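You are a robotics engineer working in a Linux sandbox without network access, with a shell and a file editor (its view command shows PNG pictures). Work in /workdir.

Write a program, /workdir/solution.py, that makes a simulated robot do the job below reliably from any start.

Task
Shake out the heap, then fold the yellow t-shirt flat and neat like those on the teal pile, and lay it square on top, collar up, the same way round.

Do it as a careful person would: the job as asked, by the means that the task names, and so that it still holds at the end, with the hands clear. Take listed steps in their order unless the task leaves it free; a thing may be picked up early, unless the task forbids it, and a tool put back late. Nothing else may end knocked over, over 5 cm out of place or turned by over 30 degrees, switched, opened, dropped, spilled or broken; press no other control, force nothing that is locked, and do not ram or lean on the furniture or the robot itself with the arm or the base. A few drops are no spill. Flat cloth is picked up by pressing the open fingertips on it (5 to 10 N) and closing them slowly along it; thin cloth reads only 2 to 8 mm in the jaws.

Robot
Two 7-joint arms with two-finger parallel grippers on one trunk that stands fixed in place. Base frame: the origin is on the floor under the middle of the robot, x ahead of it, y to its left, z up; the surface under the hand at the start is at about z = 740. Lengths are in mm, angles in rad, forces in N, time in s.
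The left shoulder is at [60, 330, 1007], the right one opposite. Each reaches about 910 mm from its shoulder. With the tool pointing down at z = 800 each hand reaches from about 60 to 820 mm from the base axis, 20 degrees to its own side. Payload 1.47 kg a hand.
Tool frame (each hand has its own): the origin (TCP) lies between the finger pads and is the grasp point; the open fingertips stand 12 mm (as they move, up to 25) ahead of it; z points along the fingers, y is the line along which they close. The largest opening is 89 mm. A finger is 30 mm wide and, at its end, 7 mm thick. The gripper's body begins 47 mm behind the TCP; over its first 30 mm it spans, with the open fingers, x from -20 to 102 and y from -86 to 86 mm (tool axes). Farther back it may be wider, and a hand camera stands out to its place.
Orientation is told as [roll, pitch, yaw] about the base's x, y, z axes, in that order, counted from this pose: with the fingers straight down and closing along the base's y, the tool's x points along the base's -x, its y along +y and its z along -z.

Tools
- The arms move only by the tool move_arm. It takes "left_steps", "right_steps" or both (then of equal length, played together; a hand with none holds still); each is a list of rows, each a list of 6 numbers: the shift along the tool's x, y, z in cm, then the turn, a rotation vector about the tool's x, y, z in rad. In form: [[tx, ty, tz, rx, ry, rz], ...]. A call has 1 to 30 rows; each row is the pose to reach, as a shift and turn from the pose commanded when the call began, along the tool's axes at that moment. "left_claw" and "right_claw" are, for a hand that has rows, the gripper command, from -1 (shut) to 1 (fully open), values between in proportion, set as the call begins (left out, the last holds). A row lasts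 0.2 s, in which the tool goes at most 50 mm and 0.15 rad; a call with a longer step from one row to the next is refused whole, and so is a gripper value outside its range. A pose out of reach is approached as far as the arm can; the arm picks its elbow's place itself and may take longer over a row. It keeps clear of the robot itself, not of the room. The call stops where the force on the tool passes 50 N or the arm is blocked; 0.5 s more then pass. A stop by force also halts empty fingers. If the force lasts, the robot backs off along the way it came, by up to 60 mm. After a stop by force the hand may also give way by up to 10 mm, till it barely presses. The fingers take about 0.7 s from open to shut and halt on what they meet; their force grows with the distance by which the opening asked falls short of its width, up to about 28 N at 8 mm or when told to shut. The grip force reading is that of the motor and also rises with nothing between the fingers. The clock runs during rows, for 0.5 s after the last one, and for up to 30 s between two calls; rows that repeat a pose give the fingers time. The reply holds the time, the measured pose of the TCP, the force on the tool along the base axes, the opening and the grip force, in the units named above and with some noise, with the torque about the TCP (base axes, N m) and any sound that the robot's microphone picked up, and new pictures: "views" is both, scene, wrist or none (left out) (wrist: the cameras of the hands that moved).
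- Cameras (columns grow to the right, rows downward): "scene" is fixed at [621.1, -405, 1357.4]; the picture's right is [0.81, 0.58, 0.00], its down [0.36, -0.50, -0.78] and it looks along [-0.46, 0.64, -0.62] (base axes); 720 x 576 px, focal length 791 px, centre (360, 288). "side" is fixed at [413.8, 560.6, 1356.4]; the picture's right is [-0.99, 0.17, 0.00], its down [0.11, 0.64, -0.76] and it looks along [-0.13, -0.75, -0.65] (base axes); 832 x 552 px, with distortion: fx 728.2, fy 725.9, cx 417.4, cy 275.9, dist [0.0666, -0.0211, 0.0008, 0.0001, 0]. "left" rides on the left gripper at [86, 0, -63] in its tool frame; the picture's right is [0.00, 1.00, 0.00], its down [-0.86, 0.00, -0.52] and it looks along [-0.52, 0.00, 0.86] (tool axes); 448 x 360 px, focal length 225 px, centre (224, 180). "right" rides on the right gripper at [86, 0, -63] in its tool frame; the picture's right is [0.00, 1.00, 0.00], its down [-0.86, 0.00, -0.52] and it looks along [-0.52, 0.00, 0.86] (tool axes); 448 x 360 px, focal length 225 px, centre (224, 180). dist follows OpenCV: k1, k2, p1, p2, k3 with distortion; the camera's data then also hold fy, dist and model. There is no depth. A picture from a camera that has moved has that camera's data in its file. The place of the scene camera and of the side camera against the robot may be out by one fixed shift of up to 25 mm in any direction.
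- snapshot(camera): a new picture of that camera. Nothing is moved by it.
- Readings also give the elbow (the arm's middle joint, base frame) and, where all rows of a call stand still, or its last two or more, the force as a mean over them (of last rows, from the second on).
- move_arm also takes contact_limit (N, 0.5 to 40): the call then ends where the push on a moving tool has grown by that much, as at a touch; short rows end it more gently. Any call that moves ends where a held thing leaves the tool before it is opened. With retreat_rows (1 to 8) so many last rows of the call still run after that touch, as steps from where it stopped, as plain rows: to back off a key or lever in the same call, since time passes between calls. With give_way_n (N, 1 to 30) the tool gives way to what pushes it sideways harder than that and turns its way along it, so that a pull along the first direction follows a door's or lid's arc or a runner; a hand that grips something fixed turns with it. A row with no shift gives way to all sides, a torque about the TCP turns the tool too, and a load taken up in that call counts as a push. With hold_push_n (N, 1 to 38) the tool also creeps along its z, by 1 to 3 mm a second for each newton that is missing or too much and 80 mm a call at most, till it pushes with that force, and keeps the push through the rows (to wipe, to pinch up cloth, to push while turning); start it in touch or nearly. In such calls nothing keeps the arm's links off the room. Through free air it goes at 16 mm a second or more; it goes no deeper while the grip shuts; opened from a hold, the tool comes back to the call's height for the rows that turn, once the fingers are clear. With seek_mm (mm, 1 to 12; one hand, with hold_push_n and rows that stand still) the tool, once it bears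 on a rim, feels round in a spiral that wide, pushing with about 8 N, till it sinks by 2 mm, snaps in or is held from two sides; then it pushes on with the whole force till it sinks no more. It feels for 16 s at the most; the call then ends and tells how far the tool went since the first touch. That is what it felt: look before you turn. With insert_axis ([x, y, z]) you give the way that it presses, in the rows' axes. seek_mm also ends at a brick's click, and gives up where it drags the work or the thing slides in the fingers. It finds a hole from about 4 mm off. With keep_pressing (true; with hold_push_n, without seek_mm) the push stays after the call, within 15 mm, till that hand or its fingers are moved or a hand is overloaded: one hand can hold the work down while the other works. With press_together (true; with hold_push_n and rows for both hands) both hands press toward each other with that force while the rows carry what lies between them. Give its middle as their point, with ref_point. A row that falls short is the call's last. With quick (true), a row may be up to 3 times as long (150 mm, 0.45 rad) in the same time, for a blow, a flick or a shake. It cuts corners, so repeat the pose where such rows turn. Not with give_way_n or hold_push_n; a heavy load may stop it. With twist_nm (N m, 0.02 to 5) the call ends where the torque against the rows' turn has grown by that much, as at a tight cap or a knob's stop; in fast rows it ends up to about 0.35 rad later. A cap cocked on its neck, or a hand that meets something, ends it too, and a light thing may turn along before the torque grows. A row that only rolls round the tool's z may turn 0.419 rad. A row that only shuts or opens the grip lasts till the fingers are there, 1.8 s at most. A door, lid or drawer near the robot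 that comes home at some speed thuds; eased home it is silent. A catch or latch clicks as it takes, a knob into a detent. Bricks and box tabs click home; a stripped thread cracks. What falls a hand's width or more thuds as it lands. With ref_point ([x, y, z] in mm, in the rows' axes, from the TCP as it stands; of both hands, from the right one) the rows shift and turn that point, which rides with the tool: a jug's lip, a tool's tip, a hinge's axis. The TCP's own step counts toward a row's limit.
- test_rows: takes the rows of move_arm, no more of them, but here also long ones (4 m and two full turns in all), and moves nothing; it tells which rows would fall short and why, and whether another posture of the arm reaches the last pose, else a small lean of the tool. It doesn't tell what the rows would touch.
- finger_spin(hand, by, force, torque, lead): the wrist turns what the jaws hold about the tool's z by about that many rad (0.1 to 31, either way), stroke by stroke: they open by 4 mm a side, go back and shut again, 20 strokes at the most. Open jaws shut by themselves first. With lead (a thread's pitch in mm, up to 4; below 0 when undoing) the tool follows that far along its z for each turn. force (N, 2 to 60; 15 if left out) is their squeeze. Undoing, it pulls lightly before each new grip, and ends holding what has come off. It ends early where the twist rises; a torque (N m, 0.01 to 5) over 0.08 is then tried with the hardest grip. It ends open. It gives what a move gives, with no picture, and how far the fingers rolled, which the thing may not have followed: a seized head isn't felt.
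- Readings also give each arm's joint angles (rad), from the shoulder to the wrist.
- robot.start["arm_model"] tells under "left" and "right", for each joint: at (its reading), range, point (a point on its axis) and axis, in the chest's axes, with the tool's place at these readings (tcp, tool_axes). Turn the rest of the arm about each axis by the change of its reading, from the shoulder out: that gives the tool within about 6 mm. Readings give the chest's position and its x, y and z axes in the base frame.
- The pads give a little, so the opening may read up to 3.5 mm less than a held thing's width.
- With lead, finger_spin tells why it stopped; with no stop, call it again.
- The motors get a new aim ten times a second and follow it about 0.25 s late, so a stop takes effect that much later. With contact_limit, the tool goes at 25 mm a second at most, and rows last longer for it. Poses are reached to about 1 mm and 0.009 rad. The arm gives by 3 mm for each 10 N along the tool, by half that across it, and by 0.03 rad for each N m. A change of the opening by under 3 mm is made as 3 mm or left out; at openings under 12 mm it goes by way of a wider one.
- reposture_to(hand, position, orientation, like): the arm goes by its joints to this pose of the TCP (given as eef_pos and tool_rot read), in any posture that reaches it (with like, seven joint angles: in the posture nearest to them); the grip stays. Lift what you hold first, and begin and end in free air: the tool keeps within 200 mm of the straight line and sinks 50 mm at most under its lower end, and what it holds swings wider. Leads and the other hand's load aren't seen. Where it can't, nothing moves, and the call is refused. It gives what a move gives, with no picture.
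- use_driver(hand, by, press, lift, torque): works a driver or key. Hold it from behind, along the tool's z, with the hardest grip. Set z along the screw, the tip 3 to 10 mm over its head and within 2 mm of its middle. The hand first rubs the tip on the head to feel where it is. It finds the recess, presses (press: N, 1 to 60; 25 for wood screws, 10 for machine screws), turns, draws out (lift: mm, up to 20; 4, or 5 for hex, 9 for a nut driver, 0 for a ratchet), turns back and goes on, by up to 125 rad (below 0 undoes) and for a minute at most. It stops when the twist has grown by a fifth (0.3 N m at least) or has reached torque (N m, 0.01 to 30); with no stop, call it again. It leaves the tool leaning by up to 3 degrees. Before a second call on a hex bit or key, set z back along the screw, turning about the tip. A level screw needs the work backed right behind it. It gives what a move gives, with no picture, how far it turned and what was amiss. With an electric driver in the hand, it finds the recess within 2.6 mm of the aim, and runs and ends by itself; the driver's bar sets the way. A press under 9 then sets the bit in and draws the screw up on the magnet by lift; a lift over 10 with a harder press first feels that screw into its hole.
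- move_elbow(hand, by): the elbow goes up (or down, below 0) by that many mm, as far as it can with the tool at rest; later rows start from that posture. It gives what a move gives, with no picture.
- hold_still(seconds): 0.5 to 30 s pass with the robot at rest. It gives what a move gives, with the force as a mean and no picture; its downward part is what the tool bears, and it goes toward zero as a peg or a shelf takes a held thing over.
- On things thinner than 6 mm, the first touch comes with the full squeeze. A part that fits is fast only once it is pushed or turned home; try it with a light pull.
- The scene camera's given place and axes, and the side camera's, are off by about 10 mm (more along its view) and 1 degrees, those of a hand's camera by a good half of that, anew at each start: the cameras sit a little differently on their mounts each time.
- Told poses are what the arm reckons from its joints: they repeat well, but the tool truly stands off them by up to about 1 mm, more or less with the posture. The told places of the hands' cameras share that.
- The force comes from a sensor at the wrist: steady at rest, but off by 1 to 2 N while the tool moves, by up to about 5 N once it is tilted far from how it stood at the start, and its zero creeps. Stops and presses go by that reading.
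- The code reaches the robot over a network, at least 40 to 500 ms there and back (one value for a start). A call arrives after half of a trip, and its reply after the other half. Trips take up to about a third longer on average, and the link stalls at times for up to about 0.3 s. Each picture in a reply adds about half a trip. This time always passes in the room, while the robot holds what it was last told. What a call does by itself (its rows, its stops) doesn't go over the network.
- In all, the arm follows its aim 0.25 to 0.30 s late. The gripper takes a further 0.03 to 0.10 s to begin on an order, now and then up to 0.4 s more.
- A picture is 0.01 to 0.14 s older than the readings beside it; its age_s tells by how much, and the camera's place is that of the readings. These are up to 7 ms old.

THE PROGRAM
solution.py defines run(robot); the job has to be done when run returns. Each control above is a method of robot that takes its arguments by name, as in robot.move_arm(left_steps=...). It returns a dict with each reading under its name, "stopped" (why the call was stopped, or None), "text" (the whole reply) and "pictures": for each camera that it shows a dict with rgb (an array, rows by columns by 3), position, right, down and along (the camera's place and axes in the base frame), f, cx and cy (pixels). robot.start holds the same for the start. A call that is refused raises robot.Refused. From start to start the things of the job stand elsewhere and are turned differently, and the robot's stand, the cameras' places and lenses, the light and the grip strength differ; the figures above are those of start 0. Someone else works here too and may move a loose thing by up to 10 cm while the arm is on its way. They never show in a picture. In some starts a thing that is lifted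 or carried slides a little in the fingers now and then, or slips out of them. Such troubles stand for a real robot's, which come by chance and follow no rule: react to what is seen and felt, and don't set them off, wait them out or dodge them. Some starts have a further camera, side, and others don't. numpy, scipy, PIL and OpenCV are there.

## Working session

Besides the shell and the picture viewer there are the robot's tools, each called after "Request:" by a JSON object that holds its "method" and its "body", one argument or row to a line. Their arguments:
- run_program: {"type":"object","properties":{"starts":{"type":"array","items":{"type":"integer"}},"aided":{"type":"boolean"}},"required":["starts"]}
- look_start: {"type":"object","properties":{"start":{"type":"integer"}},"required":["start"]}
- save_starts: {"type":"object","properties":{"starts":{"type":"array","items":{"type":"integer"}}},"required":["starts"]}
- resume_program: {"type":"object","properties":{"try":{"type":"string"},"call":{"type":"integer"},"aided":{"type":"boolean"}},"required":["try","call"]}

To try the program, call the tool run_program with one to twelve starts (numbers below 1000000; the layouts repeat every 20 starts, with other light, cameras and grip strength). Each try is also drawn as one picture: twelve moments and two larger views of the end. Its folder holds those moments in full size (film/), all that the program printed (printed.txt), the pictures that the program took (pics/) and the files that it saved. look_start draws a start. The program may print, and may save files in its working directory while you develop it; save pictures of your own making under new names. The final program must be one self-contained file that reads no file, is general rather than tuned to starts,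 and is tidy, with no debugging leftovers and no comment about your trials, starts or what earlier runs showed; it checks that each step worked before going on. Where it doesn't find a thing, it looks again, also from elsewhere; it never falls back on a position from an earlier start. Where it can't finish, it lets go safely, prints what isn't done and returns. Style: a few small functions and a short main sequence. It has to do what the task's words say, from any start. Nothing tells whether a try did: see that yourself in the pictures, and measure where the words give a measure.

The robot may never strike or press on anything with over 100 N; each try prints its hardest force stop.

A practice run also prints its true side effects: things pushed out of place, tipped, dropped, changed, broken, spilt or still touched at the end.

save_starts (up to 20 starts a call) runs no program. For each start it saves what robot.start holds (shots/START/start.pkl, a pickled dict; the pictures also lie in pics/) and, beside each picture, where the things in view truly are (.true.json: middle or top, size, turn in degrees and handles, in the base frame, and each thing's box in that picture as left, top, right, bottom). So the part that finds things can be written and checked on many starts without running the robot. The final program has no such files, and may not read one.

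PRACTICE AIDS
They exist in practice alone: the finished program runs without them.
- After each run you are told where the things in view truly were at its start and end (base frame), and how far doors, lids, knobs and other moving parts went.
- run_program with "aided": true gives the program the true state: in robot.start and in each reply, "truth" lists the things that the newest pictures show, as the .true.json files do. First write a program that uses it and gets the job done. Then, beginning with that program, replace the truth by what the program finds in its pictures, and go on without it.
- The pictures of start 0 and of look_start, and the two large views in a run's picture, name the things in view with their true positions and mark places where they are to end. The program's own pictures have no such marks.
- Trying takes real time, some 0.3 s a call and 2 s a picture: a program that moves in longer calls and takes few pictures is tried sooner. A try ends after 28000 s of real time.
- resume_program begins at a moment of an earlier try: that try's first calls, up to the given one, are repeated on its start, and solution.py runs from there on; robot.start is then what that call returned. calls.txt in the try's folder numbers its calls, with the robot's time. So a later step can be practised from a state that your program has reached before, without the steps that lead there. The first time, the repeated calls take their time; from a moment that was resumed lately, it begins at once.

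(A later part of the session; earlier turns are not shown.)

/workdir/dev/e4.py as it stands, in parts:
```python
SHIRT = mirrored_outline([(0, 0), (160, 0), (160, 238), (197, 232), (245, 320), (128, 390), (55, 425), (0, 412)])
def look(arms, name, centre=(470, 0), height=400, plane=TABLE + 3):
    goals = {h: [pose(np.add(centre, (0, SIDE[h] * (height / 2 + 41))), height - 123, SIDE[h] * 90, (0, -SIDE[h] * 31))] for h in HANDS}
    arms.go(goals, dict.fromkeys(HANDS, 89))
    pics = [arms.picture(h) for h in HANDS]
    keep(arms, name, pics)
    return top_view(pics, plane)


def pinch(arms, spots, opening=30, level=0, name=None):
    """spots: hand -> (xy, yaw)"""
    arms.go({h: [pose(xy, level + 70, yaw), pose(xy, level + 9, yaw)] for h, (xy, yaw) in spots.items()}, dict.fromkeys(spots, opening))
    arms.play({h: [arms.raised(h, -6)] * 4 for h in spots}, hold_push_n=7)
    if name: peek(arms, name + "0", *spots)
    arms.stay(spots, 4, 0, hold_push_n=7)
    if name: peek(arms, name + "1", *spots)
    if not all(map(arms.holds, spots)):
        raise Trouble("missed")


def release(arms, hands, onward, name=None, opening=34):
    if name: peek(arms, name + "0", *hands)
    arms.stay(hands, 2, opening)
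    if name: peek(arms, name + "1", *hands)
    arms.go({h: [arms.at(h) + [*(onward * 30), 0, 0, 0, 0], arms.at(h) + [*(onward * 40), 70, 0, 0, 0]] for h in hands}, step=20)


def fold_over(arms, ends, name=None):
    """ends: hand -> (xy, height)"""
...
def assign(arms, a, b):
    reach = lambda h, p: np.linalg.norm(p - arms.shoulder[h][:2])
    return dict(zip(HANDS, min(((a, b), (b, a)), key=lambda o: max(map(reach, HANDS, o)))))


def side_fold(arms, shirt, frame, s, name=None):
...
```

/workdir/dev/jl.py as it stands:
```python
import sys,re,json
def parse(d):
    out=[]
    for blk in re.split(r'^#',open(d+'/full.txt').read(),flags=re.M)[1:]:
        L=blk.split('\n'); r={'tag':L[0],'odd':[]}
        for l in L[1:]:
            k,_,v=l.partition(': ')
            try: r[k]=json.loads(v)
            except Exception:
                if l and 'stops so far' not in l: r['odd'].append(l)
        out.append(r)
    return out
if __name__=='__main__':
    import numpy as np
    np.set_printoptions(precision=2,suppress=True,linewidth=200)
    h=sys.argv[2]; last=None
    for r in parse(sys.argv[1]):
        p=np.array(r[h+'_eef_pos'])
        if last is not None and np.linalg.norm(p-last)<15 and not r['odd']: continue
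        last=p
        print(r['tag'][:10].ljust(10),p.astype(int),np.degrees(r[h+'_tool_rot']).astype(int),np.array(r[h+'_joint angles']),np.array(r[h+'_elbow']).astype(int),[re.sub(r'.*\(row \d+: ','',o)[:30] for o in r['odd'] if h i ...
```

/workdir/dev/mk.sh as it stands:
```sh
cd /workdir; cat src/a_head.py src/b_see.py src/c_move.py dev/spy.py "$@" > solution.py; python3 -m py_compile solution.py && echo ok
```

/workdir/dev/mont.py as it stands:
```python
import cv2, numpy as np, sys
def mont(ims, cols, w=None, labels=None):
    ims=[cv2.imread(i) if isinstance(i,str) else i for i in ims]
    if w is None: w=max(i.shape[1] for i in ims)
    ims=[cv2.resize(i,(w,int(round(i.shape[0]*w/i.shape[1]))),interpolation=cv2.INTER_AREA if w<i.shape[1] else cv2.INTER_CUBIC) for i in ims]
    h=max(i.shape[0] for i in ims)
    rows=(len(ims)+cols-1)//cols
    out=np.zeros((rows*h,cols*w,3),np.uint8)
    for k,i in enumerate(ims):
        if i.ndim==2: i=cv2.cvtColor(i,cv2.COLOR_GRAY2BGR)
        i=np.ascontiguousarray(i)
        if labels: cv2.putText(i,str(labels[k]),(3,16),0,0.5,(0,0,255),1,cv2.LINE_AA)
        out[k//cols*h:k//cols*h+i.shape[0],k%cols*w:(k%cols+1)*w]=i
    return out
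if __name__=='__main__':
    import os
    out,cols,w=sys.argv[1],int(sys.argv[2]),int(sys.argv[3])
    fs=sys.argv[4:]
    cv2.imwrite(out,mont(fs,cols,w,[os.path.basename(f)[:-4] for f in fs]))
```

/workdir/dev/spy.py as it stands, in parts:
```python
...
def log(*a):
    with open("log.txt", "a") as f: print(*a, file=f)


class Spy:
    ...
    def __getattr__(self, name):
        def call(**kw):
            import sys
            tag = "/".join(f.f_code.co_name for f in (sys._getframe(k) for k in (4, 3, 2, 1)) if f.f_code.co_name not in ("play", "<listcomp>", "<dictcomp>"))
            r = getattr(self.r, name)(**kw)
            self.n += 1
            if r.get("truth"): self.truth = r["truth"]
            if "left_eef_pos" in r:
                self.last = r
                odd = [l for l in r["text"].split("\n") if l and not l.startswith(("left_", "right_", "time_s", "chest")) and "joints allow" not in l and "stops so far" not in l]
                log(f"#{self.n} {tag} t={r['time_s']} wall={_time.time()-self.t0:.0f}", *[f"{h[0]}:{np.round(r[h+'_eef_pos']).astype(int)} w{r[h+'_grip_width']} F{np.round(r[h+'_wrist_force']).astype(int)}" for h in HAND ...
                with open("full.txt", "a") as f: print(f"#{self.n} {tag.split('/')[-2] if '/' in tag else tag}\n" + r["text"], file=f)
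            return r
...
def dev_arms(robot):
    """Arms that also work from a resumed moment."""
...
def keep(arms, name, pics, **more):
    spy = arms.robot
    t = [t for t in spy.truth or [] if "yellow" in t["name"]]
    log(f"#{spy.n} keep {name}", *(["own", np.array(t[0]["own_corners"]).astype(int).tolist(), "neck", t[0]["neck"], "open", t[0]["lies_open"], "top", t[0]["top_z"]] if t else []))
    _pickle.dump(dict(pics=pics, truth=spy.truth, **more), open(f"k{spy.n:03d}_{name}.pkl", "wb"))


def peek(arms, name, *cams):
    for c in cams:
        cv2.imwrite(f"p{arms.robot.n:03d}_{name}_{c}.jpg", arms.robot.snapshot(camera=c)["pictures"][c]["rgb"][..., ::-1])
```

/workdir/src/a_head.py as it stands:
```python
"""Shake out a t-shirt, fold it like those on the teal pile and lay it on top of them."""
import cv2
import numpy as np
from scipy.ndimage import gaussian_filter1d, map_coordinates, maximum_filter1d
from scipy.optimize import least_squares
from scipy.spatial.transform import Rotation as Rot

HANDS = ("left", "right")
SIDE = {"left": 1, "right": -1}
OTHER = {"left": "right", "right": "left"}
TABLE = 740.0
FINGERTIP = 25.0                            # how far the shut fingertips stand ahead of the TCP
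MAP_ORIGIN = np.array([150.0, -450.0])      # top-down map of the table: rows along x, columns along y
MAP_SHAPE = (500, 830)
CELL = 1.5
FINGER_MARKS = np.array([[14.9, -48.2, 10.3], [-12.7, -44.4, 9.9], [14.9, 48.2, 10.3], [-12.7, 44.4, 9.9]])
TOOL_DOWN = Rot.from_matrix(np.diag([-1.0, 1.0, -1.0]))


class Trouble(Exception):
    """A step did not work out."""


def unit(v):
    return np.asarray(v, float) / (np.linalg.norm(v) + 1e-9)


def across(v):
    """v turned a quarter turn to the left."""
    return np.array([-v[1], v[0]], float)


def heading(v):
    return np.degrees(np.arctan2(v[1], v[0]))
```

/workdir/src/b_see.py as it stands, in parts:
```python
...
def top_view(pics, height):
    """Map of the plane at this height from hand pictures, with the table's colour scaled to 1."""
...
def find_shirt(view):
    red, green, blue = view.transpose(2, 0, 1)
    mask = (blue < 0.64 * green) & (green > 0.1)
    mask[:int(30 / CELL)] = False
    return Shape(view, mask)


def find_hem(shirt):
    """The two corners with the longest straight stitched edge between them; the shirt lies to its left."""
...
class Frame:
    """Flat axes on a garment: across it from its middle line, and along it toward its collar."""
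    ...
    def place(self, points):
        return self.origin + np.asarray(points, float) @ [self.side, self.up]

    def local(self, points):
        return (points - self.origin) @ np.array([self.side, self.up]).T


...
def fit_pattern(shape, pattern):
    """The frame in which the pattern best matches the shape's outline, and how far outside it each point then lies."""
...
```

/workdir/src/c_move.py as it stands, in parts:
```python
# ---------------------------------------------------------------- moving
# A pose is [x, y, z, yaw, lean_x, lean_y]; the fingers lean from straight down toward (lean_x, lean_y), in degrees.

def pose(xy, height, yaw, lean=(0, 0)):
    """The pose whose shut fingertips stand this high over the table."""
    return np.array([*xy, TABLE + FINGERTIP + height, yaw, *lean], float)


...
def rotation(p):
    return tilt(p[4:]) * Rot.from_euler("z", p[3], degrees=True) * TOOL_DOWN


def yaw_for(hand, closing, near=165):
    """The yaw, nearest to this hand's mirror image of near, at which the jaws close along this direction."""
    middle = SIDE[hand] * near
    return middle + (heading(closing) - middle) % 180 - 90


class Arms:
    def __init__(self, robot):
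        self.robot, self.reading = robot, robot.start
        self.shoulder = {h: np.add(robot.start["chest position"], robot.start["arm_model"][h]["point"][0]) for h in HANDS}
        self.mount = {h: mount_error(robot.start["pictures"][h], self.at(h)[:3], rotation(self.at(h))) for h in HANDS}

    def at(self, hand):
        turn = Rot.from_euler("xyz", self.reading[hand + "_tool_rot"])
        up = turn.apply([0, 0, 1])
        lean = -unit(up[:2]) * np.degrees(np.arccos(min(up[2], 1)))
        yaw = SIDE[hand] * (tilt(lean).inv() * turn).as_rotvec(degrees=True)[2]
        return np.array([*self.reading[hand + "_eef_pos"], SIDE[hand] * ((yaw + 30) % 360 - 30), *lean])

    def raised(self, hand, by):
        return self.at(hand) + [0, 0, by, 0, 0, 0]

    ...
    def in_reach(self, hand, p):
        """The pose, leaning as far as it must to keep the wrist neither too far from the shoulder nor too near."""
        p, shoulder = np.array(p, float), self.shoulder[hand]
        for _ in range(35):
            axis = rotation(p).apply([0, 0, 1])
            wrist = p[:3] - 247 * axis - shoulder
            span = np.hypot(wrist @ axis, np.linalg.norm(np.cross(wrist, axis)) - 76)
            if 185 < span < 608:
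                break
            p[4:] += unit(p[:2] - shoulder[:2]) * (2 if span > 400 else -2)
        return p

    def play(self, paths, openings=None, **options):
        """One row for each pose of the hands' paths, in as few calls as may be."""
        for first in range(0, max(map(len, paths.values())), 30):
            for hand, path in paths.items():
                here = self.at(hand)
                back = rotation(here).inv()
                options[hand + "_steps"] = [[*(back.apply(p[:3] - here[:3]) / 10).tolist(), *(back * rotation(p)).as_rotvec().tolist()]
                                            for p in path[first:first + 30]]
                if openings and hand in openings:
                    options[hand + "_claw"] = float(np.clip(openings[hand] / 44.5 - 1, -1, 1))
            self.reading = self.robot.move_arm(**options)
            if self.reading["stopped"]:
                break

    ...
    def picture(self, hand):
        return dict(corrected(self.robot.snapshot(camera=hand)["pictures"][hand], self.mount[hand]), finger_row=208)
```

```bash
cd /workdir; python3 - <<'E'
s=open('src/c_move.py').read()
s=s.replace('''# A pose is [x, y, z, yaw, lean_x, lean_y]; the fingers lean from straight down toward (lean_x, lean_y), in degrees.''','''# A pose is [x, y, z, yaw, lean_x, lean_y]: the place of the shut fingertips, and in degrees the hand's
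# turn and the lean of its fingers from straight down.''')
s=s.replace('''    """The pose whose shut fingertips stand this high over the table."""
    return np.array([*xy, TABLE + FINGERTIP + height, yaw, *lean], float)''','''    return np.array([*xy, TABLE + height, yaw, *lean], float)''')
s=s.replace('''def yaw_for''','''def tcp(p):
    return p[:3] - rotation(p).apply([0, 0, FINGERTIP])


def yaw_for''')
s=s.replace("self.at(h)[:3], rotation","tcp(self.at(h)), rotation")
s=s.replace('''np.array([*self.reading[hand + "_eef_pos"], SIDE''','''np.array([*(self.reading[hand + "_eef_pos"] - FINGERTIP * up), SIDE''')
s=s.replace("p[:3] - 247 * axis","tcp(p) - 247 * axis").replace("back.apply(p[:3] - here[:3])","back.apply(tcp(p) - tcp(here))")
s=s.replace("for _ in range(35):","for _ in range(38):")
open('src/c_move.py','w').write(s)
s=open('dev/spy.py').read()
s=s.replace('''tag = "/".join(f.f_code.co_name for f in (sys._getframe(k) for k in (4, 3, 2, 1)) if f.f_code.co_name not in ("play", "<listcomp>", "<dictcomp>"))''','''f, names = sys._getframe(1), []
            while f and f.f_code.co_name != "run":
                if f.f_code.co_name not in ("play", "go", "stay", "picture", "<listcomp>", "<dictcomp>", "<genexpr>"): names.append(f.f_code.co_name)
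                f = f.f_back
            tag = "/".join(names[:2][::-1])''').replace("{tag.split('/')[-2] if '/' in tag else tag}","{tag.split('/')[-1]}")
open('dev/spy.py','w').write(s)
s=open('dev/e4.py').read()
s=s[:s.index('def run')]
s=s.replace("pose(np.add(centre, (0, SIDE[h] * (height / 2 + 41))), height - 123,","pose(np.add(centre, (0, SIDE[h] * (height / 2 + 28))), height - 119,")
s=s.replace('''def pinch(arms, spots, opening=30, level=0, name=None):''','''def pinch(arms, spots, opening=30, level=0, name=None, leans={}):''').replace("[pose(xy, level + 70, yaw), pose(xy, level + 9, yaw)]","[pose(xy, level + z, yaw, leans.get(h, (0, 0))) for z in (70, 9)]")
s+='''
def sweep(arms, frame, z):
    goals = {}
    for s in (1, -1):
        a, b = frame.place((s * 85, 335)), frame.place((s * 255, 290))
        h = "left" if a[1] > frame.place((0, 335))[1] else "right"
        yaw = yaw_for(h, frame.up, 270)
        goals[h] = [pose(a, 60, yaw), pose(a, z, yaw), pose(b, z, yaw), pose(b, 60, yaw)]
    arms.go({h: g[:2] for h, g in goals.items()}, dict.fromkeys(HANDS, 30))
    arms.go({h: g[2:] for h, g in goals.items()}, step=25)


def pile_look(arms, pile, name):
    arms.go({"left": [pose(pile.origin + (0, 110), 260, 90, (0, -31))], "right": [pose((400, -200), 250, -90)]}, {"left": 89})
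    pics = [arms.picture("left")]
    keep(arms, name, pics)
    peek(arms, name, "scene")
    return top_view(pics, 790)


def transfer(arms, pack, frame, pile):
    pts = frame.local(pack.outline)
    low = pts[pts[:, 1] < pts[:, 1].min() + 60]
    c0, c1, l0 = low[:, 0].min(), low[:, 0].max(), np.percentile(low[:, 1], 15)
    length = pts[:, 1].max() - l0
    log("pack", c0, c1, l0, length)
    spots = assign(arms, frame.place((c0 + 20, l0 + 12)), frame.place((c1 - 20, l0 + 12)))
    line = unit(spots["left"] - spots["right"])
    half = np.linalg.norm(spots["left"] - spots["right"]) / 2
    near = {"left": 270, "right": 90}
    pinch(arms, {h: (p, yaw_for(h, frame.up, near[h])) for h, p in spots.items()}, opening=44, level=12, name="pack", leans={"right": 20 * line})

    def both(centre, z, line):
        return {h: pose(centre + SIDE[h] * half * line, z, yaw_for(h, across(line), near[h]), line * 20 * (h == "right")) for h in HANDS}
    def go(*ws, **kw): arms.go({h: [w[h] for w in ws] for h in HANDS}, **kw)
    mid = (spots["left"] + spots["right"]) / 2
    hang = length - 10
    go(both(mid + frame.up * 30, 60, line), both(mid + frame.up * 130, hang - 20, line), both(mid + frame.up * 130, hang + 70, line), step=30)
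    peek(arms, "carry", "scene", "side", "left", "right")
    end = pile.place((0, -length / 2 + 8))
    short = 0
    while np.linalg.norm(end + pile.up * (hang - short) - pile.side * half - arms.shoulder["right"][:2]) > 885: short += 2
    log("short", short)
    end = end - short * pile.up
    go(both(end + pile.up * hang - pile.side * 100, hang + 70, pile.side), both(end + pile.up * hang, hang + 55, pile.side), step=25)
    peek(arms, "over", "scene", "side", "left", "right")
    go(both(end + pile.up * hang, hang + 45, pile.side), both(end + pile.up * (hang - 35), hang + 25, pile.side), both(end + pile.up * 40, 42 + 45, pile.side),
       both(end, max(20, 54 - short * .4), pile.side), step=25)
    release(arms, HANDS, -pile.up, "packrel", 44)
    return length


def run(robot):
    arms = dev_arms(robot)
    shirt = find_shirt(look(arms, "start"))
    a, b = find_hem(shirt)
    u = unit(b - a); v = across(u)
    spots = assign(arms, a + 18 * u + 8 * v, b - 18 * u + 8 * v)
    pinch(arms, {h: (p, yaw_for(h, v)) for h, p in spots.items()})
    yaw = {h: SIDE[h] * 90 for h in HANDS}
    at = lambda x, z, half, lean=0: {h: pose((x, SIDE[h] * half), z, yaw[h], (lean, 0)) for h in HANDS}
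    def go(*ws, **kw): arms.go({h: [w[h] for w in ws] for h in HANDS}, **kw)
    go({h: arms.raised(h, 120) for h in HANDS}, at(420, 460, 125))
    go(at(420, 460, 180), step=8, contact_limit=2.5)
    half = (arms.at("left")[1] - arms.at("right")[1]) / 2 - 3
    log("half", half)
    arms.play({h: [at(x, z, half)[h] for x, z in [(420, 460), (330, 490), (430, 460), (330, 490), (430, 460), (430, 460)]] for h in HANDS}, quick=True)
    peek(arms, "hang", "scene", "side")
    go(at(225, 450, half), at(225, 420, half), at(320, 360, half), at(625, 50, half), at(690, 5, half))
    release(arms, HANDS, np.array([1., 0]))
    shirt = find_shirt(look(arms, "flat"))
    frame, miss = fit_pattern(shirt, SHIRT)
    log(frame.origin, frame.up, np.abs(miss).max())
    sweep(arms, frame, 7)
    shirt = find_shirt(look(arms, "swept"))
    frame, miss = fit_pattern(shirt, SHIRT)
    side_fold(arms, shirt, frame, 1)
    shirt = find_shirt(look(arms, "side1"))
    side_fold(arms, shirt, frame, -1)
    strip = find_shirt(look(arms, "side2"))
    pts = frame.local(strip.outline)
    low = pts[pts[:, 1] < 100]
    c0, c1, l0 = low[:, 0].min(), low[:, 0].max(), np.percentile(low[:, 1], 10)
    top = pts[:, 1].max()
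    log("strip", c0, c1, l0, top)
    spots = assign(arms, frame.place((c0 + 18, l0 + 8)), frame.place((c1 - 18, l0 + 8)))
    pinch(arms, {h: (p, yaw_for(h, frame.up, 270)) for h, p in spots.items()}, opening=30, level=5)
    fold_over(arms, {h: (frame.place((frame.local(p)[0], 2 * (top - 232) - l0 - 10)), 24) for h, p in spots.items()})
    pack = find_shirt(look(arms, "half", plane=TABLE + 10))
    pile = Frame(401, 538, np.radians(9))
    transfer(arms, pack, frame, pile)
    pack = find_shirt(pile_look(arms, pile, "end"))
    pts = pile.local(pack.outline)
    tip = pts[:, 1].max()
    neck = pts[(np.abs(pts[:, 0]) < 15) & (pts[:, 1] > tip - 60)].mean(0)
    log("on pile", pts.min(0), pts.max(0), neck)
    h, yaw = "left", yaw_for("left", pile.up, 200)
    p = pile.place(neck - (0, 12))
    pinch(arms, {h: (p, yaw)}, opening=44, level=50, name="neck")
    arms.go({h: [pose(p + pile.up * 10, 58, yaw), pose(p + pile.up * (114 - tip), 55, yaw)]}, step=15)
    release(arms, [h], pile.up, "neckrel", 44)
    pile_look(arms, pile, "end2")
'''
open('dev/e5.py','w').write(s)
E
sh dev/mk.sh dev/e5.py
```

```text
ok
```

Request:
{"method": "resume_program", "body": {
  "try": "004_start7",
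  "call": 29,
  "aided": true
}}

```text
start 7: the program crashed; ended at 110 s after 19 calls; force stops 1, the hardest at 71 N; side effects: tee is still touched; picture: runs/009_start7/film.png
truly, at the start (base frame, mm): yellow t-shirt middle [423.0, 59.0, 772.0], its own corners (two of the hem, then the upper outer ends) [[344.0, 55.0, 741.0], [416.0, 64.0, 741.0], [472.0, -39.0, 741.0], [368.0, 136.0, 741.0]], the middle of its top edge [507.0, 37.0, 745.0], 20% lying open; folded teal t-shirt middle [401.0, 538.0, 771.0], turned -81.0 degrees; folded teal t-shirt middle [412.0, 549.0, 750.0], turned -84.0 degrees
truly, at the end (base frame, mm): yellow t-shirt middle [490.0, 1.0, 749.0], its own corners (two of the hem, then the upper outer ends) [[684.0, -161.0, 746.0], [685.0, 151.0, 751.0], [437.0, 177.0, 741.0], [422.0, -174.0, 741.0]], the middle of its top edge [350.0, 8.0, 765.0], 77% lying open; folded teal t-shirt middle [401.0, 538.0, 771.0], turned -81.0 degrees; folded teal t-shirt middle [412.0, 549.0, 750.0], turned -84.0 degrees; tea towel middle [806.0, -231.0, 763.0], its own corners [[800.0, -76.0, 741.0], [737.0, -239.0, 741.0], [878.0, -339.0, 741.0], [884.0, -200.0, 752.0]], 24% lying open
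Traceback (most recent call last):
  File "solution.py", line 504, in run
    sweep(arms, frame, 7)
    ~~~~~^^^^^^^^^^^^^^^^
  File "solution.py", line 440, in sweep
    arms.go({h: g[2:] for h, g in goals.items()}, step=25)
    ~~~~~~~^^^^^^^^^^^^^^^^^^^^^^^^^^^^^^^^^^^^^^^^^^^^^^^
  File "solution.py", line 297, in go
    raise Trouble("a move ended early: %s" % (self.reading["stopped"] or "out of reach"))
<run_path>.Trouble: a move ended early: stopped in row 8 (right hand): the force on the tool passed its limit at 71 N (the readings are from after the stop); the commanded pose is now the measured one
```

```bash
cd /workdir; cat runs/009_start7/log.txt | cut -c1-200 | tail -62; python3 dev/kv.py 009 '*' 4 480; python3 dev/mont.py view/b.jpg 6 320 runs/009_start7/p*.jpg
```

```text
#1 look t=72.8 wall=3 l:[ 470  240 1042] w88.8 F[ 0 -1  0] r:[ 469 -241 1043] w88.8 F[-1  0  0]
#3 keep start own [[513, -131, 743], [499, 183, 749], [252, 225, 741], [232, -214, 741]] neck [305.0, 24.0, 742.0] open 0.67 top 767.0
#4 pinch t=76.1 wall=9 l:[489 160 774] w30.5 F[0 0 0] r:[ 504 -110  774] w29.5 F[0 0 0]
#5 pinch t=77.6 wall=18 l:[490 159 767] w30.7 F[-1  0  8] r:[ 505 -110  767] w30.5 F[-2  0  9]
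#6 pinch t=79.5 wall=31 l:[490 159 767] w2.9 F[-2  0  9] r:[ 505 -109  767] w3.1 F[-2  1  7]
#7  t=82.6 wall=52 l:[ 419  125 1221] w2.9 F[-1  0  0] r:[ 421 -125 1222] w3.1 F[0 0 0]
#8  t=84.6 wall=64 l:[ 419  146 1223] w2.9 F[ 0 -2  0] r:[ 420 -146 1223] w3.1 F[0 2 0] 
      !stopped in row 4 (right hand): the force on the tool changed by as much as was asked; the commanded pose now lies on the row's line, as far along as the tool got
half 142.87521107785824
#9  t=86.8 wall=79 l:[ 429  142 1224] w2.9 F[ 0 -2  0] r:[ 430 -144 1225] w3.1 F[0 1 0]
#12  t=93.2 wall=122 l:[693 145 771] w2.9 F[-1 -2  1] r:[ 690 -142  770] w3.1 F[0 1 0]
#13 release t=95.5 wall=134 l:[692 144 770] w34.1 F[0 0 0] r:[ 690 -142  770] w34.1 F[0 0 0]
#14 release t=97.5 wall=142 l:[730 145 841] w34.1 F[0 0 0] r:[ 728 -142  839] w34.1 F[0 0 0]
#15 look t=100.7 wall=145 l:[ 470  241 1042] w88.8 F[1 0 0] r:[ 471 -241 1043] w88.8 F[-1  0  0]
#17 keep flat own [[709, -158, 742], [711, 157, 744], [411, 175, 741], [403, -152, 741]] neck [284.0, 9.0, 742.0] open 0.93 top 772.0
[705.14996466   2.7792894 ] [-0.99986637  0.01634775] 62.47783
#18 sweep t=107.4 wall=152 l:[372  93 772] w29.5 F[0 0 0] r:[368 -78 772] w29.5 F[0 0 0]
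#19 sweep t=109.7 wall=165 l:[413 186 784] w29.5 F[  0 -29   0] r:[ 409 -175  784] w29.5 F[ 0 28  0] 
      !stopped in row 8 (right hand): the force on the tool passed its limit at 71 N (the readings are from after the stop); the commanded pose is now the measured one
```

View /workdir/view/a.jpg

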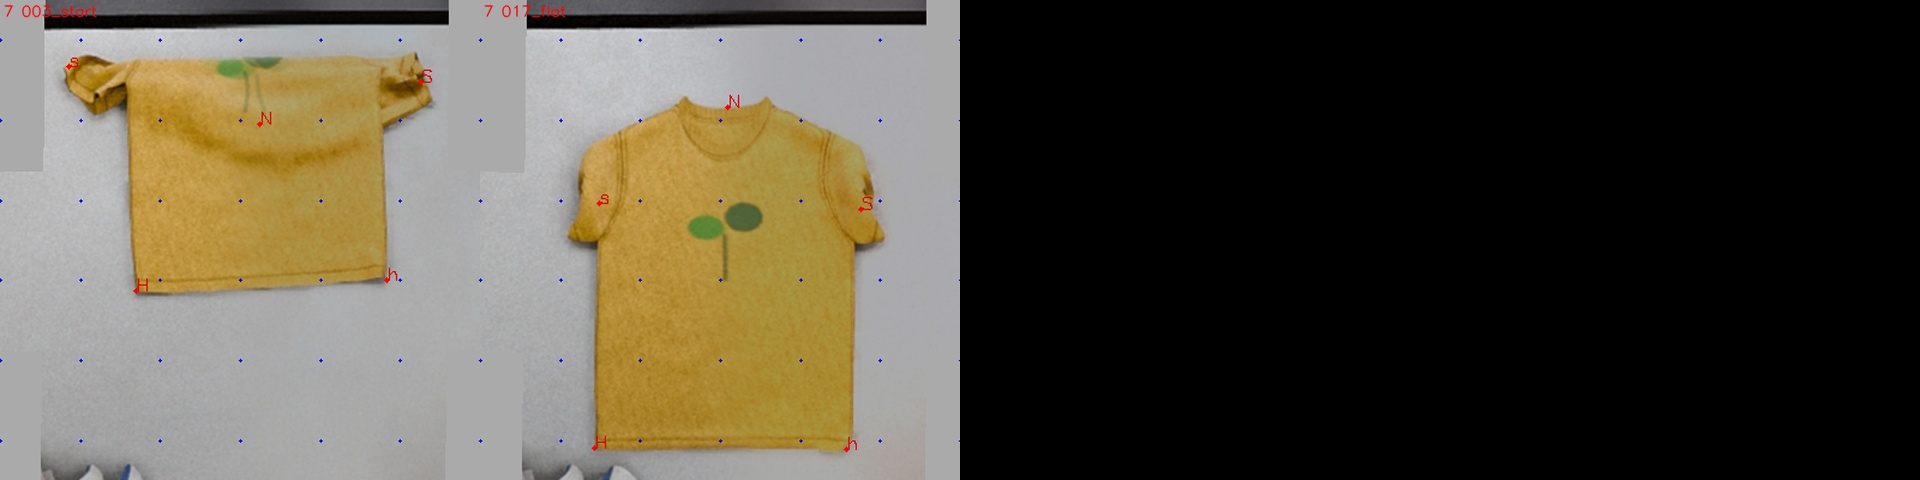

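View /workdir/view/b.jpg

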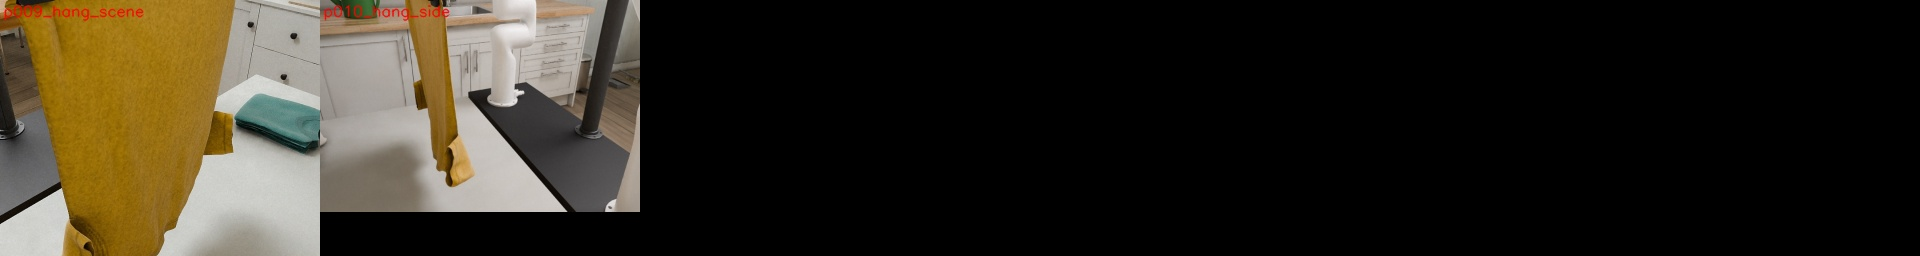

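```bash
cd /workdir; python3 - <<'E'
s=open('dev/e5.py').read()
a=s.index('def sweep'); b=s.index('def pile_look')
s=s[:a]+'''WORK = np.array([450.0, 15.0])


def has_print(shirt):
    red, green, blue = shirt.view[shirt.mask].T
    return np.sum(red / green < 0.75 * np.median(red / green)) * CELL ** 2 > 400


def spread(arms, spots, line, travel, hang, end, name=None):
    """Pinch two points, hang the shirt between the hands, shake it and lay it down."""
    first = unit(spots["left"] - spots["right"])
    span = np.linalg.norm(spots["left"] - spots["right"])
    turn = (heading(line) - heading(first) + 180) % 360 - 180
    yaws = {h: yaw_for(h, across(first), 160 - SIDE[h] * turn / 2) for h in HANDS}
    pinch(arms, {h: (spots[h], yaws[h]) for h in HANDS})

    def both(*stops):
        return {h: [pose(xy + SIDE[h] * line * span / 2, z, yaws[h] + turn) for xy, z in stops] for h in HANDS}
    top = hang + 35
    span -= 25
    arms.go({h: [arms.raised(h, 120)] + g for h, g in both((WORK, top)).items()})
    span += 120
    arms.go(both((WORK, top)), step=8, contact_limit=2.5)
    span = np.linalg.norm(arms.at("left")[:2] - arms.at("right")[:2]) - 6
    log("span", span)
    swing = [(WORK, top), (WORK + 90 * travel, top + 30)] * 2 + [(WORK, top)] * 2
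    arms.play({h: [arms.in_reach(h, p) for p in g] for h, g in both(*swing).items()}, quick=True)
    if name: peek(arms, name, "scene", "side")
    start = end - travel * (hang + 30)
    arms.go(both((start, top - 15), (start + 95 * travel, hang - 65), (end - 65 * travel, 50), (end, 5)))
    release(arms, HANDS, travel, name and name + "rel")


'''+s[b:]
a=s.index('    spots = assign(arms, a + 18'); b=s.index('    side_fold(arms, shirt, frame, 1)')
s=s[:a]+'''    spread(arms, assign(arms, a + 18 * u + 8 * v, b - 18 * u + 8 * v), np.array([1., 0]), np.array([0, -1.]), 420, np.array([430, -200.]))
    shirt = find_shirt(look(arms, "hem"))
    frame, miss = fit_pattern(shirt, SHIRT)
    front = has_print(shirt)
    log(frame.origin, frame.up, np.abs(miss).max(), "front", front)
    s = 1 if front else -1
    spots = {h: frame.place((s * SIDE[h] * 135, 374)) for h in HANDS}
    spread(arms, spots, np.array([0, 1.]), np.array([-1., 0]), 385, np.array([300, 15.]), "sh")
    shirt = find_shirt(look(arms, "flat"))
    frame, miss = fit_pattern(shirt, SHIRT)
'''+s[b:]
open('dev/e6.py','w').write(s)
E
sh dev/mk.sh dev/e6.py
```

```text
ok
```

Request:
{"method": "resume_program", "body": {
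  "try": "004_start7",
  "call": 29,
  "aided": true
}}

```text
start 7: the program crashed; ended at 97 s after 10 calls; force stops 0; side effects: tee is still touched; picture: runs/010_start7/film.png
truly, at the start (base frame, mm): yellow t-shirt middle [423.0, 59.0, 772.0], its own corners (two of the hem, then the upper outer ends) [[344.0, 55.0, 741.0], [416.0, 64.0, 741.0], [472.0, -39.0, 741.0], [368.0, 136.0, 741.0]], the middle of its top edge [507.0, 37.0, 745.0], 20% lying open; folded teal t-shirt middle [401.0, 538.0, 771.0], turned -81.0 degrees; folded teal t-shirt middle [412.0, 549.0, 750.0], turned -84.0 degrees
truly, at the end (base frame, mm): yellow t-shirt middle [433.0, 65.0, 763.0], its own corners (two of the hem, then the upper outer ends) [[270.0, -78.0, 852.0], [594.0, -74.0, 862.0], [624.0, 129.0, 741.0], [268.0, 137.0, 741.0]], the middle of its top edge [430.0, 252.0, 742.0], 75% lying open; tea towel middle [806.0, -232.0, 763.0], its own corners [[816.0, -93.0, 741.0], [737.0, -239.0, 741.0], [878.0, -339.0, 741.0], [884.0, -200.0, 752.0]], 23% lying open
Traceback (most recent call last):
  File "solution.py", line 510, in run
    spread(arms, assign(arms, a + 18 * u + 8 * v, b - 18 * u + 8 * v), np.array([1., 0]), np.array([0, -1.]), 420, np.array([430, -200.]))
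    ~~~~~~^^^^^^^^^^^^^^^^^^^^^^^^^^^^^^^^^^^^^^^^^^^^^^^^^^^^^^^^^^^^^^^^^^^^^^^^^^^^^^^^^^^^^^^^^^^^^^^^^^^^^^^^^^^^^^^^^^^^^^^^^^^^^^^^
  File "solution.py", line 461, in spread
    arms.go(both((start, top - 15), (start + 95 * travel, hang - 65), (end - 65 * travel, 50), (end, 5)))
    ~~~~~~~^^^^^^^^^^^^^^^^^^^^^^^^^^^^^^^^^^^^^^^^^^^^^^^^^^^^^^^^^^^^^^^^^^^^^^^^^^^^^^^^^^^^^^^^^^^^^^
  File "solution.py", line 297, in go
    raise Trouble("a move ended early: %s" % (self.reading["stopped"] or "out of reach"))
<run_path>.Trouble: a move ended early: out of reach
```

```bash
cd /workdir; cat runs/010_start7/log.txt | cut -c1-200 | tail -82; python3 dev/kv.py 010 '*' 4 480; python3 dev/mont.py view/b.jpg 6 320 runs/010_start7/p*.jpg
```

```text
#1 look t=72.8 wall=4 l:[ 470  240 1042] w88.8 F[ 0 -1  0] r:[ 469 -241 1043] w88.8 F[-1  0  0]
#3 keep start own [[513, -131, 743], [499, 183, 749], [252, 225, 741], [232, -214, 741]] neck [305.0, 24.0, 742.0] open 0.67 top 767.0
#4 spread/pinch t=79.7 wall=16 l:[489 160 774] w30.5 F[0 0 0] r:[ 504 -110  774] w29.5 F[0 0 0]
#5 spread/pinch t=81.2 wall=25 l:[490 159 767] w30.7 F[-1  0  8] r:[ 505 -110  767] w30.0 F[-2  0  8]
#6 spread/pinch t=83.2 wall=39 l:[490 159 767] w2.9 F[-1  0  7] r:[ 505 -110  767] w3.1 F[-1  0  8]
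#7 spread t=87.9 wall=71 l:[ 564   21 1216] w2.9 F[0 0 0] r:[ 325   15 1215] w2.9 F[0 0 0]
#8 spread t=90.0 wall=84 l:[ 586   19 1217] w2.9 F[-2  0  0] r:[ 303   15 1218] w2.9 F[2 0 0] 
      !stopped in row 5 (right hand): the force on the tool changed by as much as was asked; the commanded pose now lies on the row's line, as far along as the tool got
span 285.37229516630737
#9 spread t=92.4 wall=101 l:[ 585   21 1218] w2.9 F[-2  0  0] r:[ 307   16 1220] w2.9 F[2 0 0]
#10 spread t=96.8 wall=131 l:[573 -73 878] w2.9 F[-1  0  0] r:[288 -77 876] w2.9 F[1 0 0] 
      !left hand out of reach, approached as far as the arm can: row 17 (row 17: joint 1 at its end (1 is at the shoulder); short by 4.0 mm and 0.0 rad)[ WARN:0@0.006] global loadsave.cpp:275 findDecoder imread_('runs/010_start7/p*.jpg'): can't open/read file: check file path/integrity
Traceback (most recent call last):
  File "/workdir/dev/mont.py", line 19, in <module>
    cv2.imwrite(out,mont(fs,cols,w,[os.path.basename(f)[:-4] for f in fs]))
                    ~~~~^^^^^^^^^^^^^^^^^^^^^^^^^^^^^^^^^^^^^^^^^^^^^^^^^^
  File "/workdir/dev/mont.py", line 5, in mont
    ims=[cv2.resize(i,(w,int(round(i.shape[0]*w/i.shape[1]))),interpolation=cv2.INTER_AREA if w<i.shape[1] else cv2.INTER_CUBIC) for i in ims]
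                                   ^^^^^^^
AttributeError: 'NoneType' object has no attribute 'shape'
```

View /workdir/view/a.jpg

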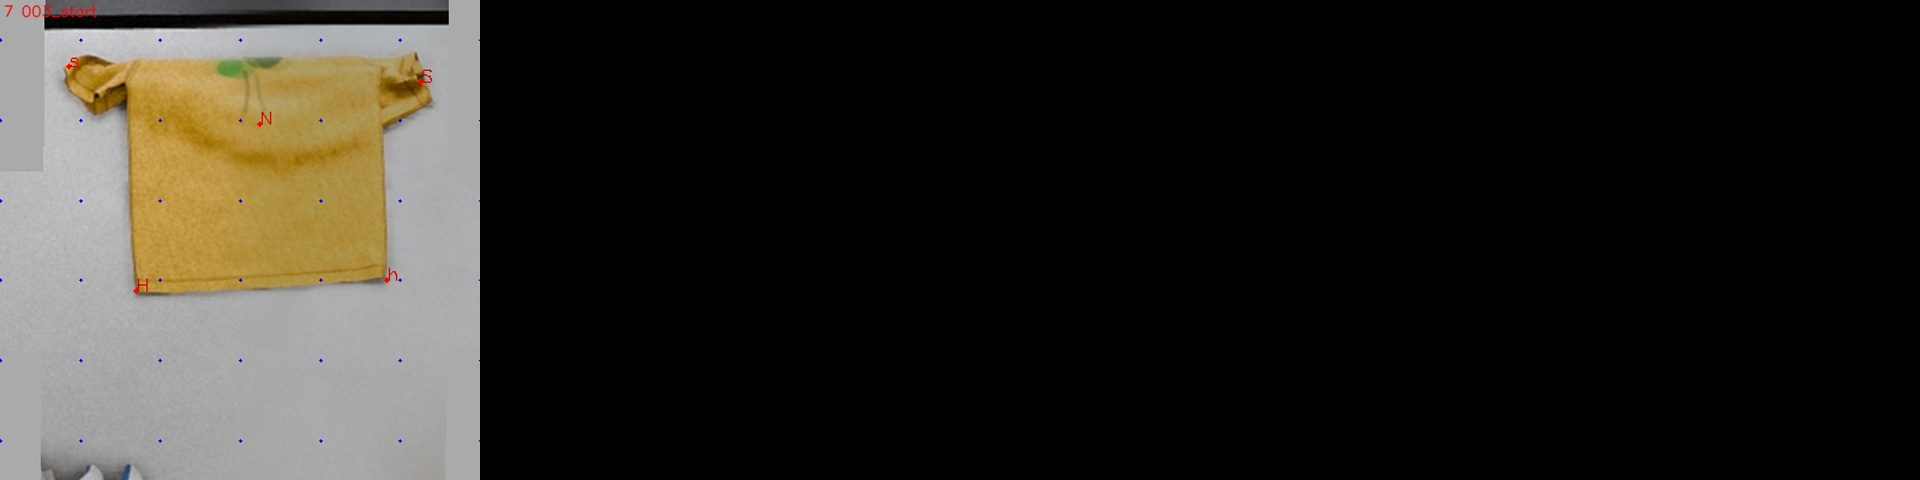

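View /workdir/view/b.jpg

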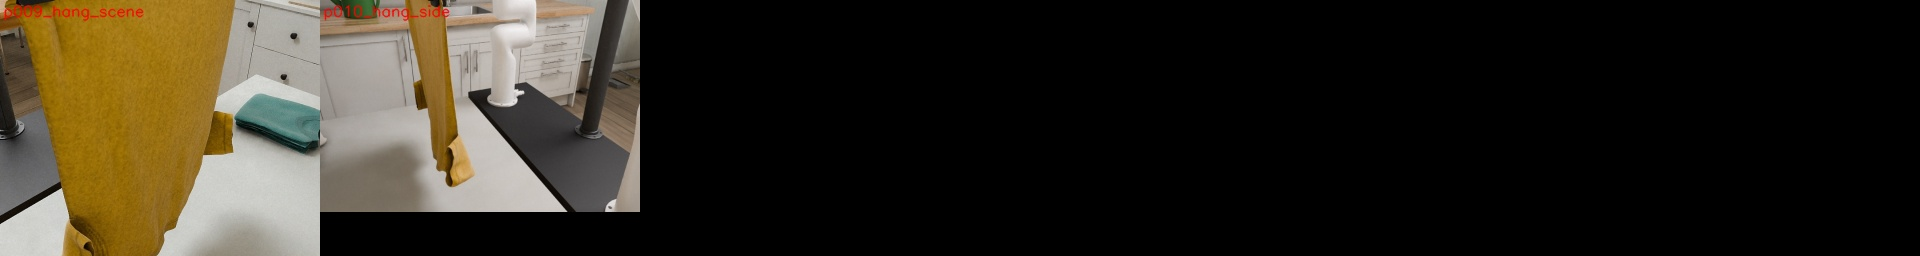

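```bash
cd /workdir; for r in 010 009 008; do for h in left right; do echo $r $h; python3 dev/jl.py runs/${r}_start7 $h | cut -c1-150; done; done
```

```text
010 left
1 look     [ 469  239 1042] [ 0 30 89] [ 1.74 -1.37 -1.07  2.1  -0.77  1.48 -0.72] [ 154  599 1089] []
4 pinch    [489 159 774] [  0   0 -86] [ 2.59 -0.51 -2.22  2.24 -0.67  0.69  2.48] [ 227  384 1247] []
7 spread   [ 563   20 1215] [  10   17 -178] [ 2.8  -0.5  -1.75  1.15 -0.62  1.53  0.86] [ 215  331 1260] []
8 spread   [ 586   18 1217] [  12   20 -177] [ 2.81 -0.52 -1.76  1.14 -0.67  1.46  0.85] [ 223  332 1256] []
10 spread  [572 -72 878] [  2   2 179] [ 3.06 -1.32 -1.57  1.3  -1.36  1.58  1.22] [ 347  301 1079] ['joint 1 at its end (1 is at th']
010 right
1 look     [ 468 -240 1042] [  0  30 -90] [ 1.13 -0.49 -1.    2.16  0.14  1.17 -1.46] [  52 -451 1278] []
4 pinch    [ 504 -110  774] [  0   0 -87] [ 1.21  0.54 -0.77  2.11  0.58  0.71 -1.57] [ 159 -172 1239] []
7 spread   [ 324   15 1215] [  0   0 179] [ 1.61 -0.02 -0.67  1.33 -0.02  1.83  0.93] [  90 -293 1301] []
8 spread   [ 303   15 1217] [  0   0 179] [ 1.63 -0.07 -0.62  1.37 -0.05  1.83  1.  ] [  88 -306 1301] ['stopped in row 5 (right hand):']
10 spread  [287 -76 875] [  0   0 179] [ 1.51 -0.39 -0.67  2.63 -0.32  0.84  1.09] [  87 -404 1293] []
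009 left
1 look     [ 469  239 1042] [ 0 30 89] [ 1.74 -1.37 -1.07  2.1  -0.77  1.48 -0.72] [ 154  599 1089] []
4 pinch    [489 159 773] [ 0  0 93] [ 2.25 -1.15 -1.73  2.17 -1.29  1.21 -0.32] [ 269  508 1120] []
7          [ 418  124 1221] [ 0  0 90] [ 2.34 -0.63 -1.09  1.35 -0.62  2.04 -0.53] [ 199  407 1258] []
8          [ 419  146 1223] [ 0  0 90] [ 2.27 -0.65 -1.03  1.37 -0.63  2.05 -0.55] [ 195  421 1256] []
12         [693 145 771] [ 0  0 90] [ 2.77 -1.32 -1.9   1.24 -1.22  1.36 -0.78] [ 346  387 1064] []
14 release [730 145 840] [-3  0 90] [ 2.85 -1.26 -1.85  1.06 -1.2   1.42 -0.87] [ 345  364 1081] []
15 look    [ 469  240 1041] [ 0 31 89] [ 1.71 -1.33 -1.09  2.11 -0.73  1.43 -0.74] [ 145  600 1100] []
18 sweep   [372  92 772] [  0   0 -90] [ 1.59  0.23 -0.9   2.52  0.39  0.51  1.92] [  99  229 1284] []
19 sweep   [412 186 784] [  1  -5 -95] [ 1.4   0.1  -1.    2.6   0.38  0.46  1.54] [ 114  280 1295] []
009 right
1 look     [ 468 -240 1042] [  0  30 -90] [ 1.13 -0.49 -1.    2.16  0.14  1.17 -1.46] [  52 -451 1278] []
4 pinch    [ 504 -110  773] [  0   0 -87] [ 1.21  0.54 -0.76  2.12  0.58  0.7  -1.56] [ 159 -172 1239] []
7          [ 420 -125 1221] [  0   0 -89] [ 1.58 -0.13 -0.94  1.37 -0.11  1.85 -0.96] [ 101 -337 1302] []
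8          [ 420 -145 1223] [  0   0 -90] [ 1.55 -0.21 -0.89  1.42 -0.17  1.85 -0.94] [ 100 -359 1299] ['stopped in row 4 (right hand):']
12         [ 690 -142  770] [  0   0 -89] [ 0.77  1.04 -0.76  1.28  0.73  1.09 -1.64] [ 280 -167 1122] []
14 release [ 727 -141  839] [  3   1 -89] [ 0.69  1.01 -0.75  1.11  0.68  1.18 -1.59] [ 290 -187 1131] []
15 look    [ 471 -240 1043] [  0  31 -90] [ 1.   -0.39 -0.92  2.15  0.25  1.19 -1.55] [  49 -423 1289] []
18 sweep   [368 -77 771] [ 0  0 89] [ 0.66  0.16  0.03  2.51 -0.01  0.48  2.28] [ 136 -269 1288] []
19 sweep   [ 409 -174  783] [-2 -4 93] [ 0.46  0.05 -0.05  2.62  0.15  0.41  1.78] [ 122 -301 1297] ['stopped in row 8 (right hand):']
008 left
1 call     [ 469  239 1042] [ 0 30 89] [ 1.74 -1.36 -1.08  2.1  -0.76  1.47 -0.72] [ 153  599 1091] []
4 call     [487 159 773] [ 0  0 93] [ 2.25 -1.15 -1.73  2.17 -1.29  1.21 -0.32] [ 269  509 1120] []
7 call     [ 600  126 1201] [-30   0  89] [ 2.37 -0.7  -1.25  1.48 -1.13  1.54 -0.65] [ 221  418 1240] []
8 call     [ 599  144 1202] [-30   0  89] [ 2.29 -0.72 -1.21  1.51 -1.12  1.53 -0.67] [ 215  431 1240] []
9 call     [ 620  141 1204] [-29   0  90] [ 2.39 -0.69 -1.32  1.41 -1.1   1.52 -0.7 ] [ 222  413 1240] []
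10 call    [264 141 771] [ 0  0 90] [ 2.   -0.98 -1.49  2.81 -1.29  1.04  0.05] [ 208  528 1173] []
12 call    [224 141 841] [ 0  0 90] [ 1.87 -1.12 -1.1   2.88 -1.01  1.25  0.05] [ 179  559 1155] []
13 call    [ 469  240 1042] [ 0 30 89] [ 1.77 -1.42 -1.05  2.1  -0.81  1.51 -0.68] [ 161  600 1075] []
16 call    [541 183 773] [  0   0 179] [ 2.34 -0.98 -1.9   2.02 -1.11  1.06  0.99] [ 271  476 1155] []
19 call    [540  12 774] [  0   0 179] [ 2.85 -1.07 -1.99  1.7  -1.07  1.15  1.18] [ 329  361 1129] []
21 call    [541 -26 842] [  0   0 179] [ 2.94 -1.02 -1.92  1.57 -0.98  1.28  1.17] [ 323  333 1146] []
22 call    [ 470  241 1042] [ 0 30 89] [ 1.79 -1.45 -1.04  2.09 -0.84  1.54 -0.67] [ 167  601 1066] []
25 call    [ 263 -141  773] [  0   0 179] [ 1.73  0.52 -0.58  2.05  0.45  0.69  0.85] [  59  143 1239] []
28 call    [261 -55 774] [  0   0 179] [ 1.77  0.31 -0.65  2.36  0.36  0.56  0.83] [  65  197 1273] []
30 call    [260 -15 844] [  0   0 180] [ 1.83 -0.05 -0.78  2.47 -0.05  0.71  1.08] [  90  298 1300] []
31 call    [ 470  240 1041] [ 0 31 89] [ 1.63 -1.18 -1.13  2.13 -0.61  1.34 -0.85] [ 124  588 1138] []
34 call    [243  64 778] [  0   0 -90] [ 1.13 -0.07 -0.17  2.77 -0.02  0.45  2.54] [  82  305 1303] []
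41 call    [642  61 779] [  0   0 -90] [ 0.66  0.83 -0.32  1.41  0.28  0.95  1.84] [ 267  189 1168] []
47 call    [682  61 850] [  1   0 -90] [ 0.61  0.85 -0.32  1.18  0.27  1.13  1.85] [ 276  199 1162] []
48 call    [ 470  240 1042] [ 0 30 90] [ 0.14 -0.22 -0.18  2.13  0.52  1.29 -1.77] [  46  341 1304] []
51 call    [ 411  560 1024] [ 0 30 89] [-0.21  0.12 -0.63  1.77  0.42  1.69 -2.46] [ 128  376 1293] []
53 call    [468  -6 789] [ 0  0 89] [ 0.53  0.45  0.16  1.99 -0.1   0.7  -0.82] [ 207  233 1248] []
54 call    [467  -6 771] [ 0  0 89] [ 0.53  0.49  0.16  2.   -0.11  0.66 -0.81] [ 213  230 1242] []
58 call    [ 639   -9 1040] [-10   5  88] [ 0.43  0.56  0.16  1.13 -0.09  1.25 -1.01] [ 236  240 1229] []
62 call    [ 549  561 1041] [  0   0 -80] [-0.05  0.23 -0.45  1.56  0.1   1.37  1.22] [ 172  358 1281] []
66 call    [305 522 819] [  0   0 -81] [-0.14 -0.29 -0.57  2.78 -0.26  0.62  1.25] [  13  351 1300] []
70 call    [265 515 888] [  0   0 -81] [-0.26 -0.65 -0.49  2.79 -0.35  0.97  1.27] [ -82  318 1267] []
71 call    [401 578 994] [ 0 31 90] [ 1.1  -0.89 -1.49  1.81 -0.36  1.62 -1.81] [   6  555 1195] []
008 right
1 call     [ 469 -241 1042] [  0  30 -90] [ 1.13 -0.49 -1.    2.17  0.13  1.16 -1.45] [  51 -452 1277] []
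4 call     [ 503 -109  773] [  0   0 -86] [ 1.22  0.55 -0.78  2.12  0.59  0.71 -1.58] [ 157 -170 1238] []
7 call     [ 599 -123 1201] [ 29   0 -89] [ 1.58  0.03 -1.16  1.54 -0.2   1.11 -1.1 ] [ 108 -300 1299] []
8 call     [ 600 -144 1203] [ 29   0 -89] [ 1.57 -0.04 -1.14  1.57 -0.27  1.12 -1.09] [ 108 -320 1301] ['stopped in row 5 (right hand):']
9 call     [ 619 -141 1203] [ 30   0 -90] [ 1.41  0.1  -1.08  1.5  -0.1   1.1  -1.2 ] [ 114 -285 1296] []
10 call    [ 265 -141  771] [  0   0 -90] [ 1.4  -0.23 -0.75  2.92 -0.39  0.42 -0.55] [  89 -363 1300] []
12 call    [ 225 -141  841] [  0   0 -90] [ 1.33 -0.67 -0.56  2.94 -0.46  0.84 -0.38] [  52 -479 1265] []
13 call    [ 471 -239 1040] [  0  30 -89] [ 1.46 -0.85 -1.15  2.15 -0.29  1.2  -1.11] [  85 -541 1216] []
16 call    [257 145 775] [  0   0 179] [ 1.63  0.49 -0.47  2.05  0.36  0.68  0.93] [  73 -149 1244] []
19 call    [257  65 774] [  0   0 179] [ 1.64  0.3  -0.51  2.34  0.29  0.56  0.91] [  77 -197 1273] []
21 call    [257  25 843] [  0   0 179] [ 1.66 -0.01 -0.59  2.44  0.    0.72  1.07] [  85 -286 1300] []
22 call    [ 471 -240 1041] [  0  31 -89] [ 1.58 -1.06 -1.15  2.13 -0.49  1.28 -0.94] [ 109 -576 1168] []
25 call    [ 602 -150  773] [  0   0 179] [ 2.78 -0.79 -2.34  1.77 -0.7   0.9   0.76] [ 292 -377 1188] []
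28 call    [602 -40 772] [  0   0 179] [ 2.99 -0.97 -2.26  1.52 -0.82  1.06  0.95] [ 324 -329 1144] []
30 call    [602   0 841] [  0   0 179] [ 3.05 -0.96 -2.14  1.37 -0.81  1.25  0.97] [ 320 -309 1151] []
31 call    [ 469 -241 1042] [  0  30 -89] [ 1.69 -1.28 -1.1   2.11 -0.69  1.41 -0.78] [ 138 -597 1114] []
34 call    [243 -76 779] [ 0  0 89] [ 1.22 -0.11 -0.3   2.81 -0.06  0.44  2.57] [  80 -317 1304] []
41 call    [641 -81 778] [ 0  0 89] [ 0.7   0.82 -0.4   1.46  0.36  0.94  1.78] [ 262 -186 1171] []
47 call    [681 -81 849] [ 0  0 89] [ 0.62  0.87 -0.41  1.16  0.33  1.19  1.8 ] [ 279 -198 1160] []
48 call    [ 470 -241 1041] [  0  31 -89] [ 0.23 -0.23 -0.26  2.14  0.51  1.28 -1.77] [  46 -347 1304] []
51 call    [ 400 -300 1015] [  0   0 -90] [ 0.2  -0.46 -0.09  2.34 -0.04  1.27 -1.44] [ -21 -352 1292] []
```

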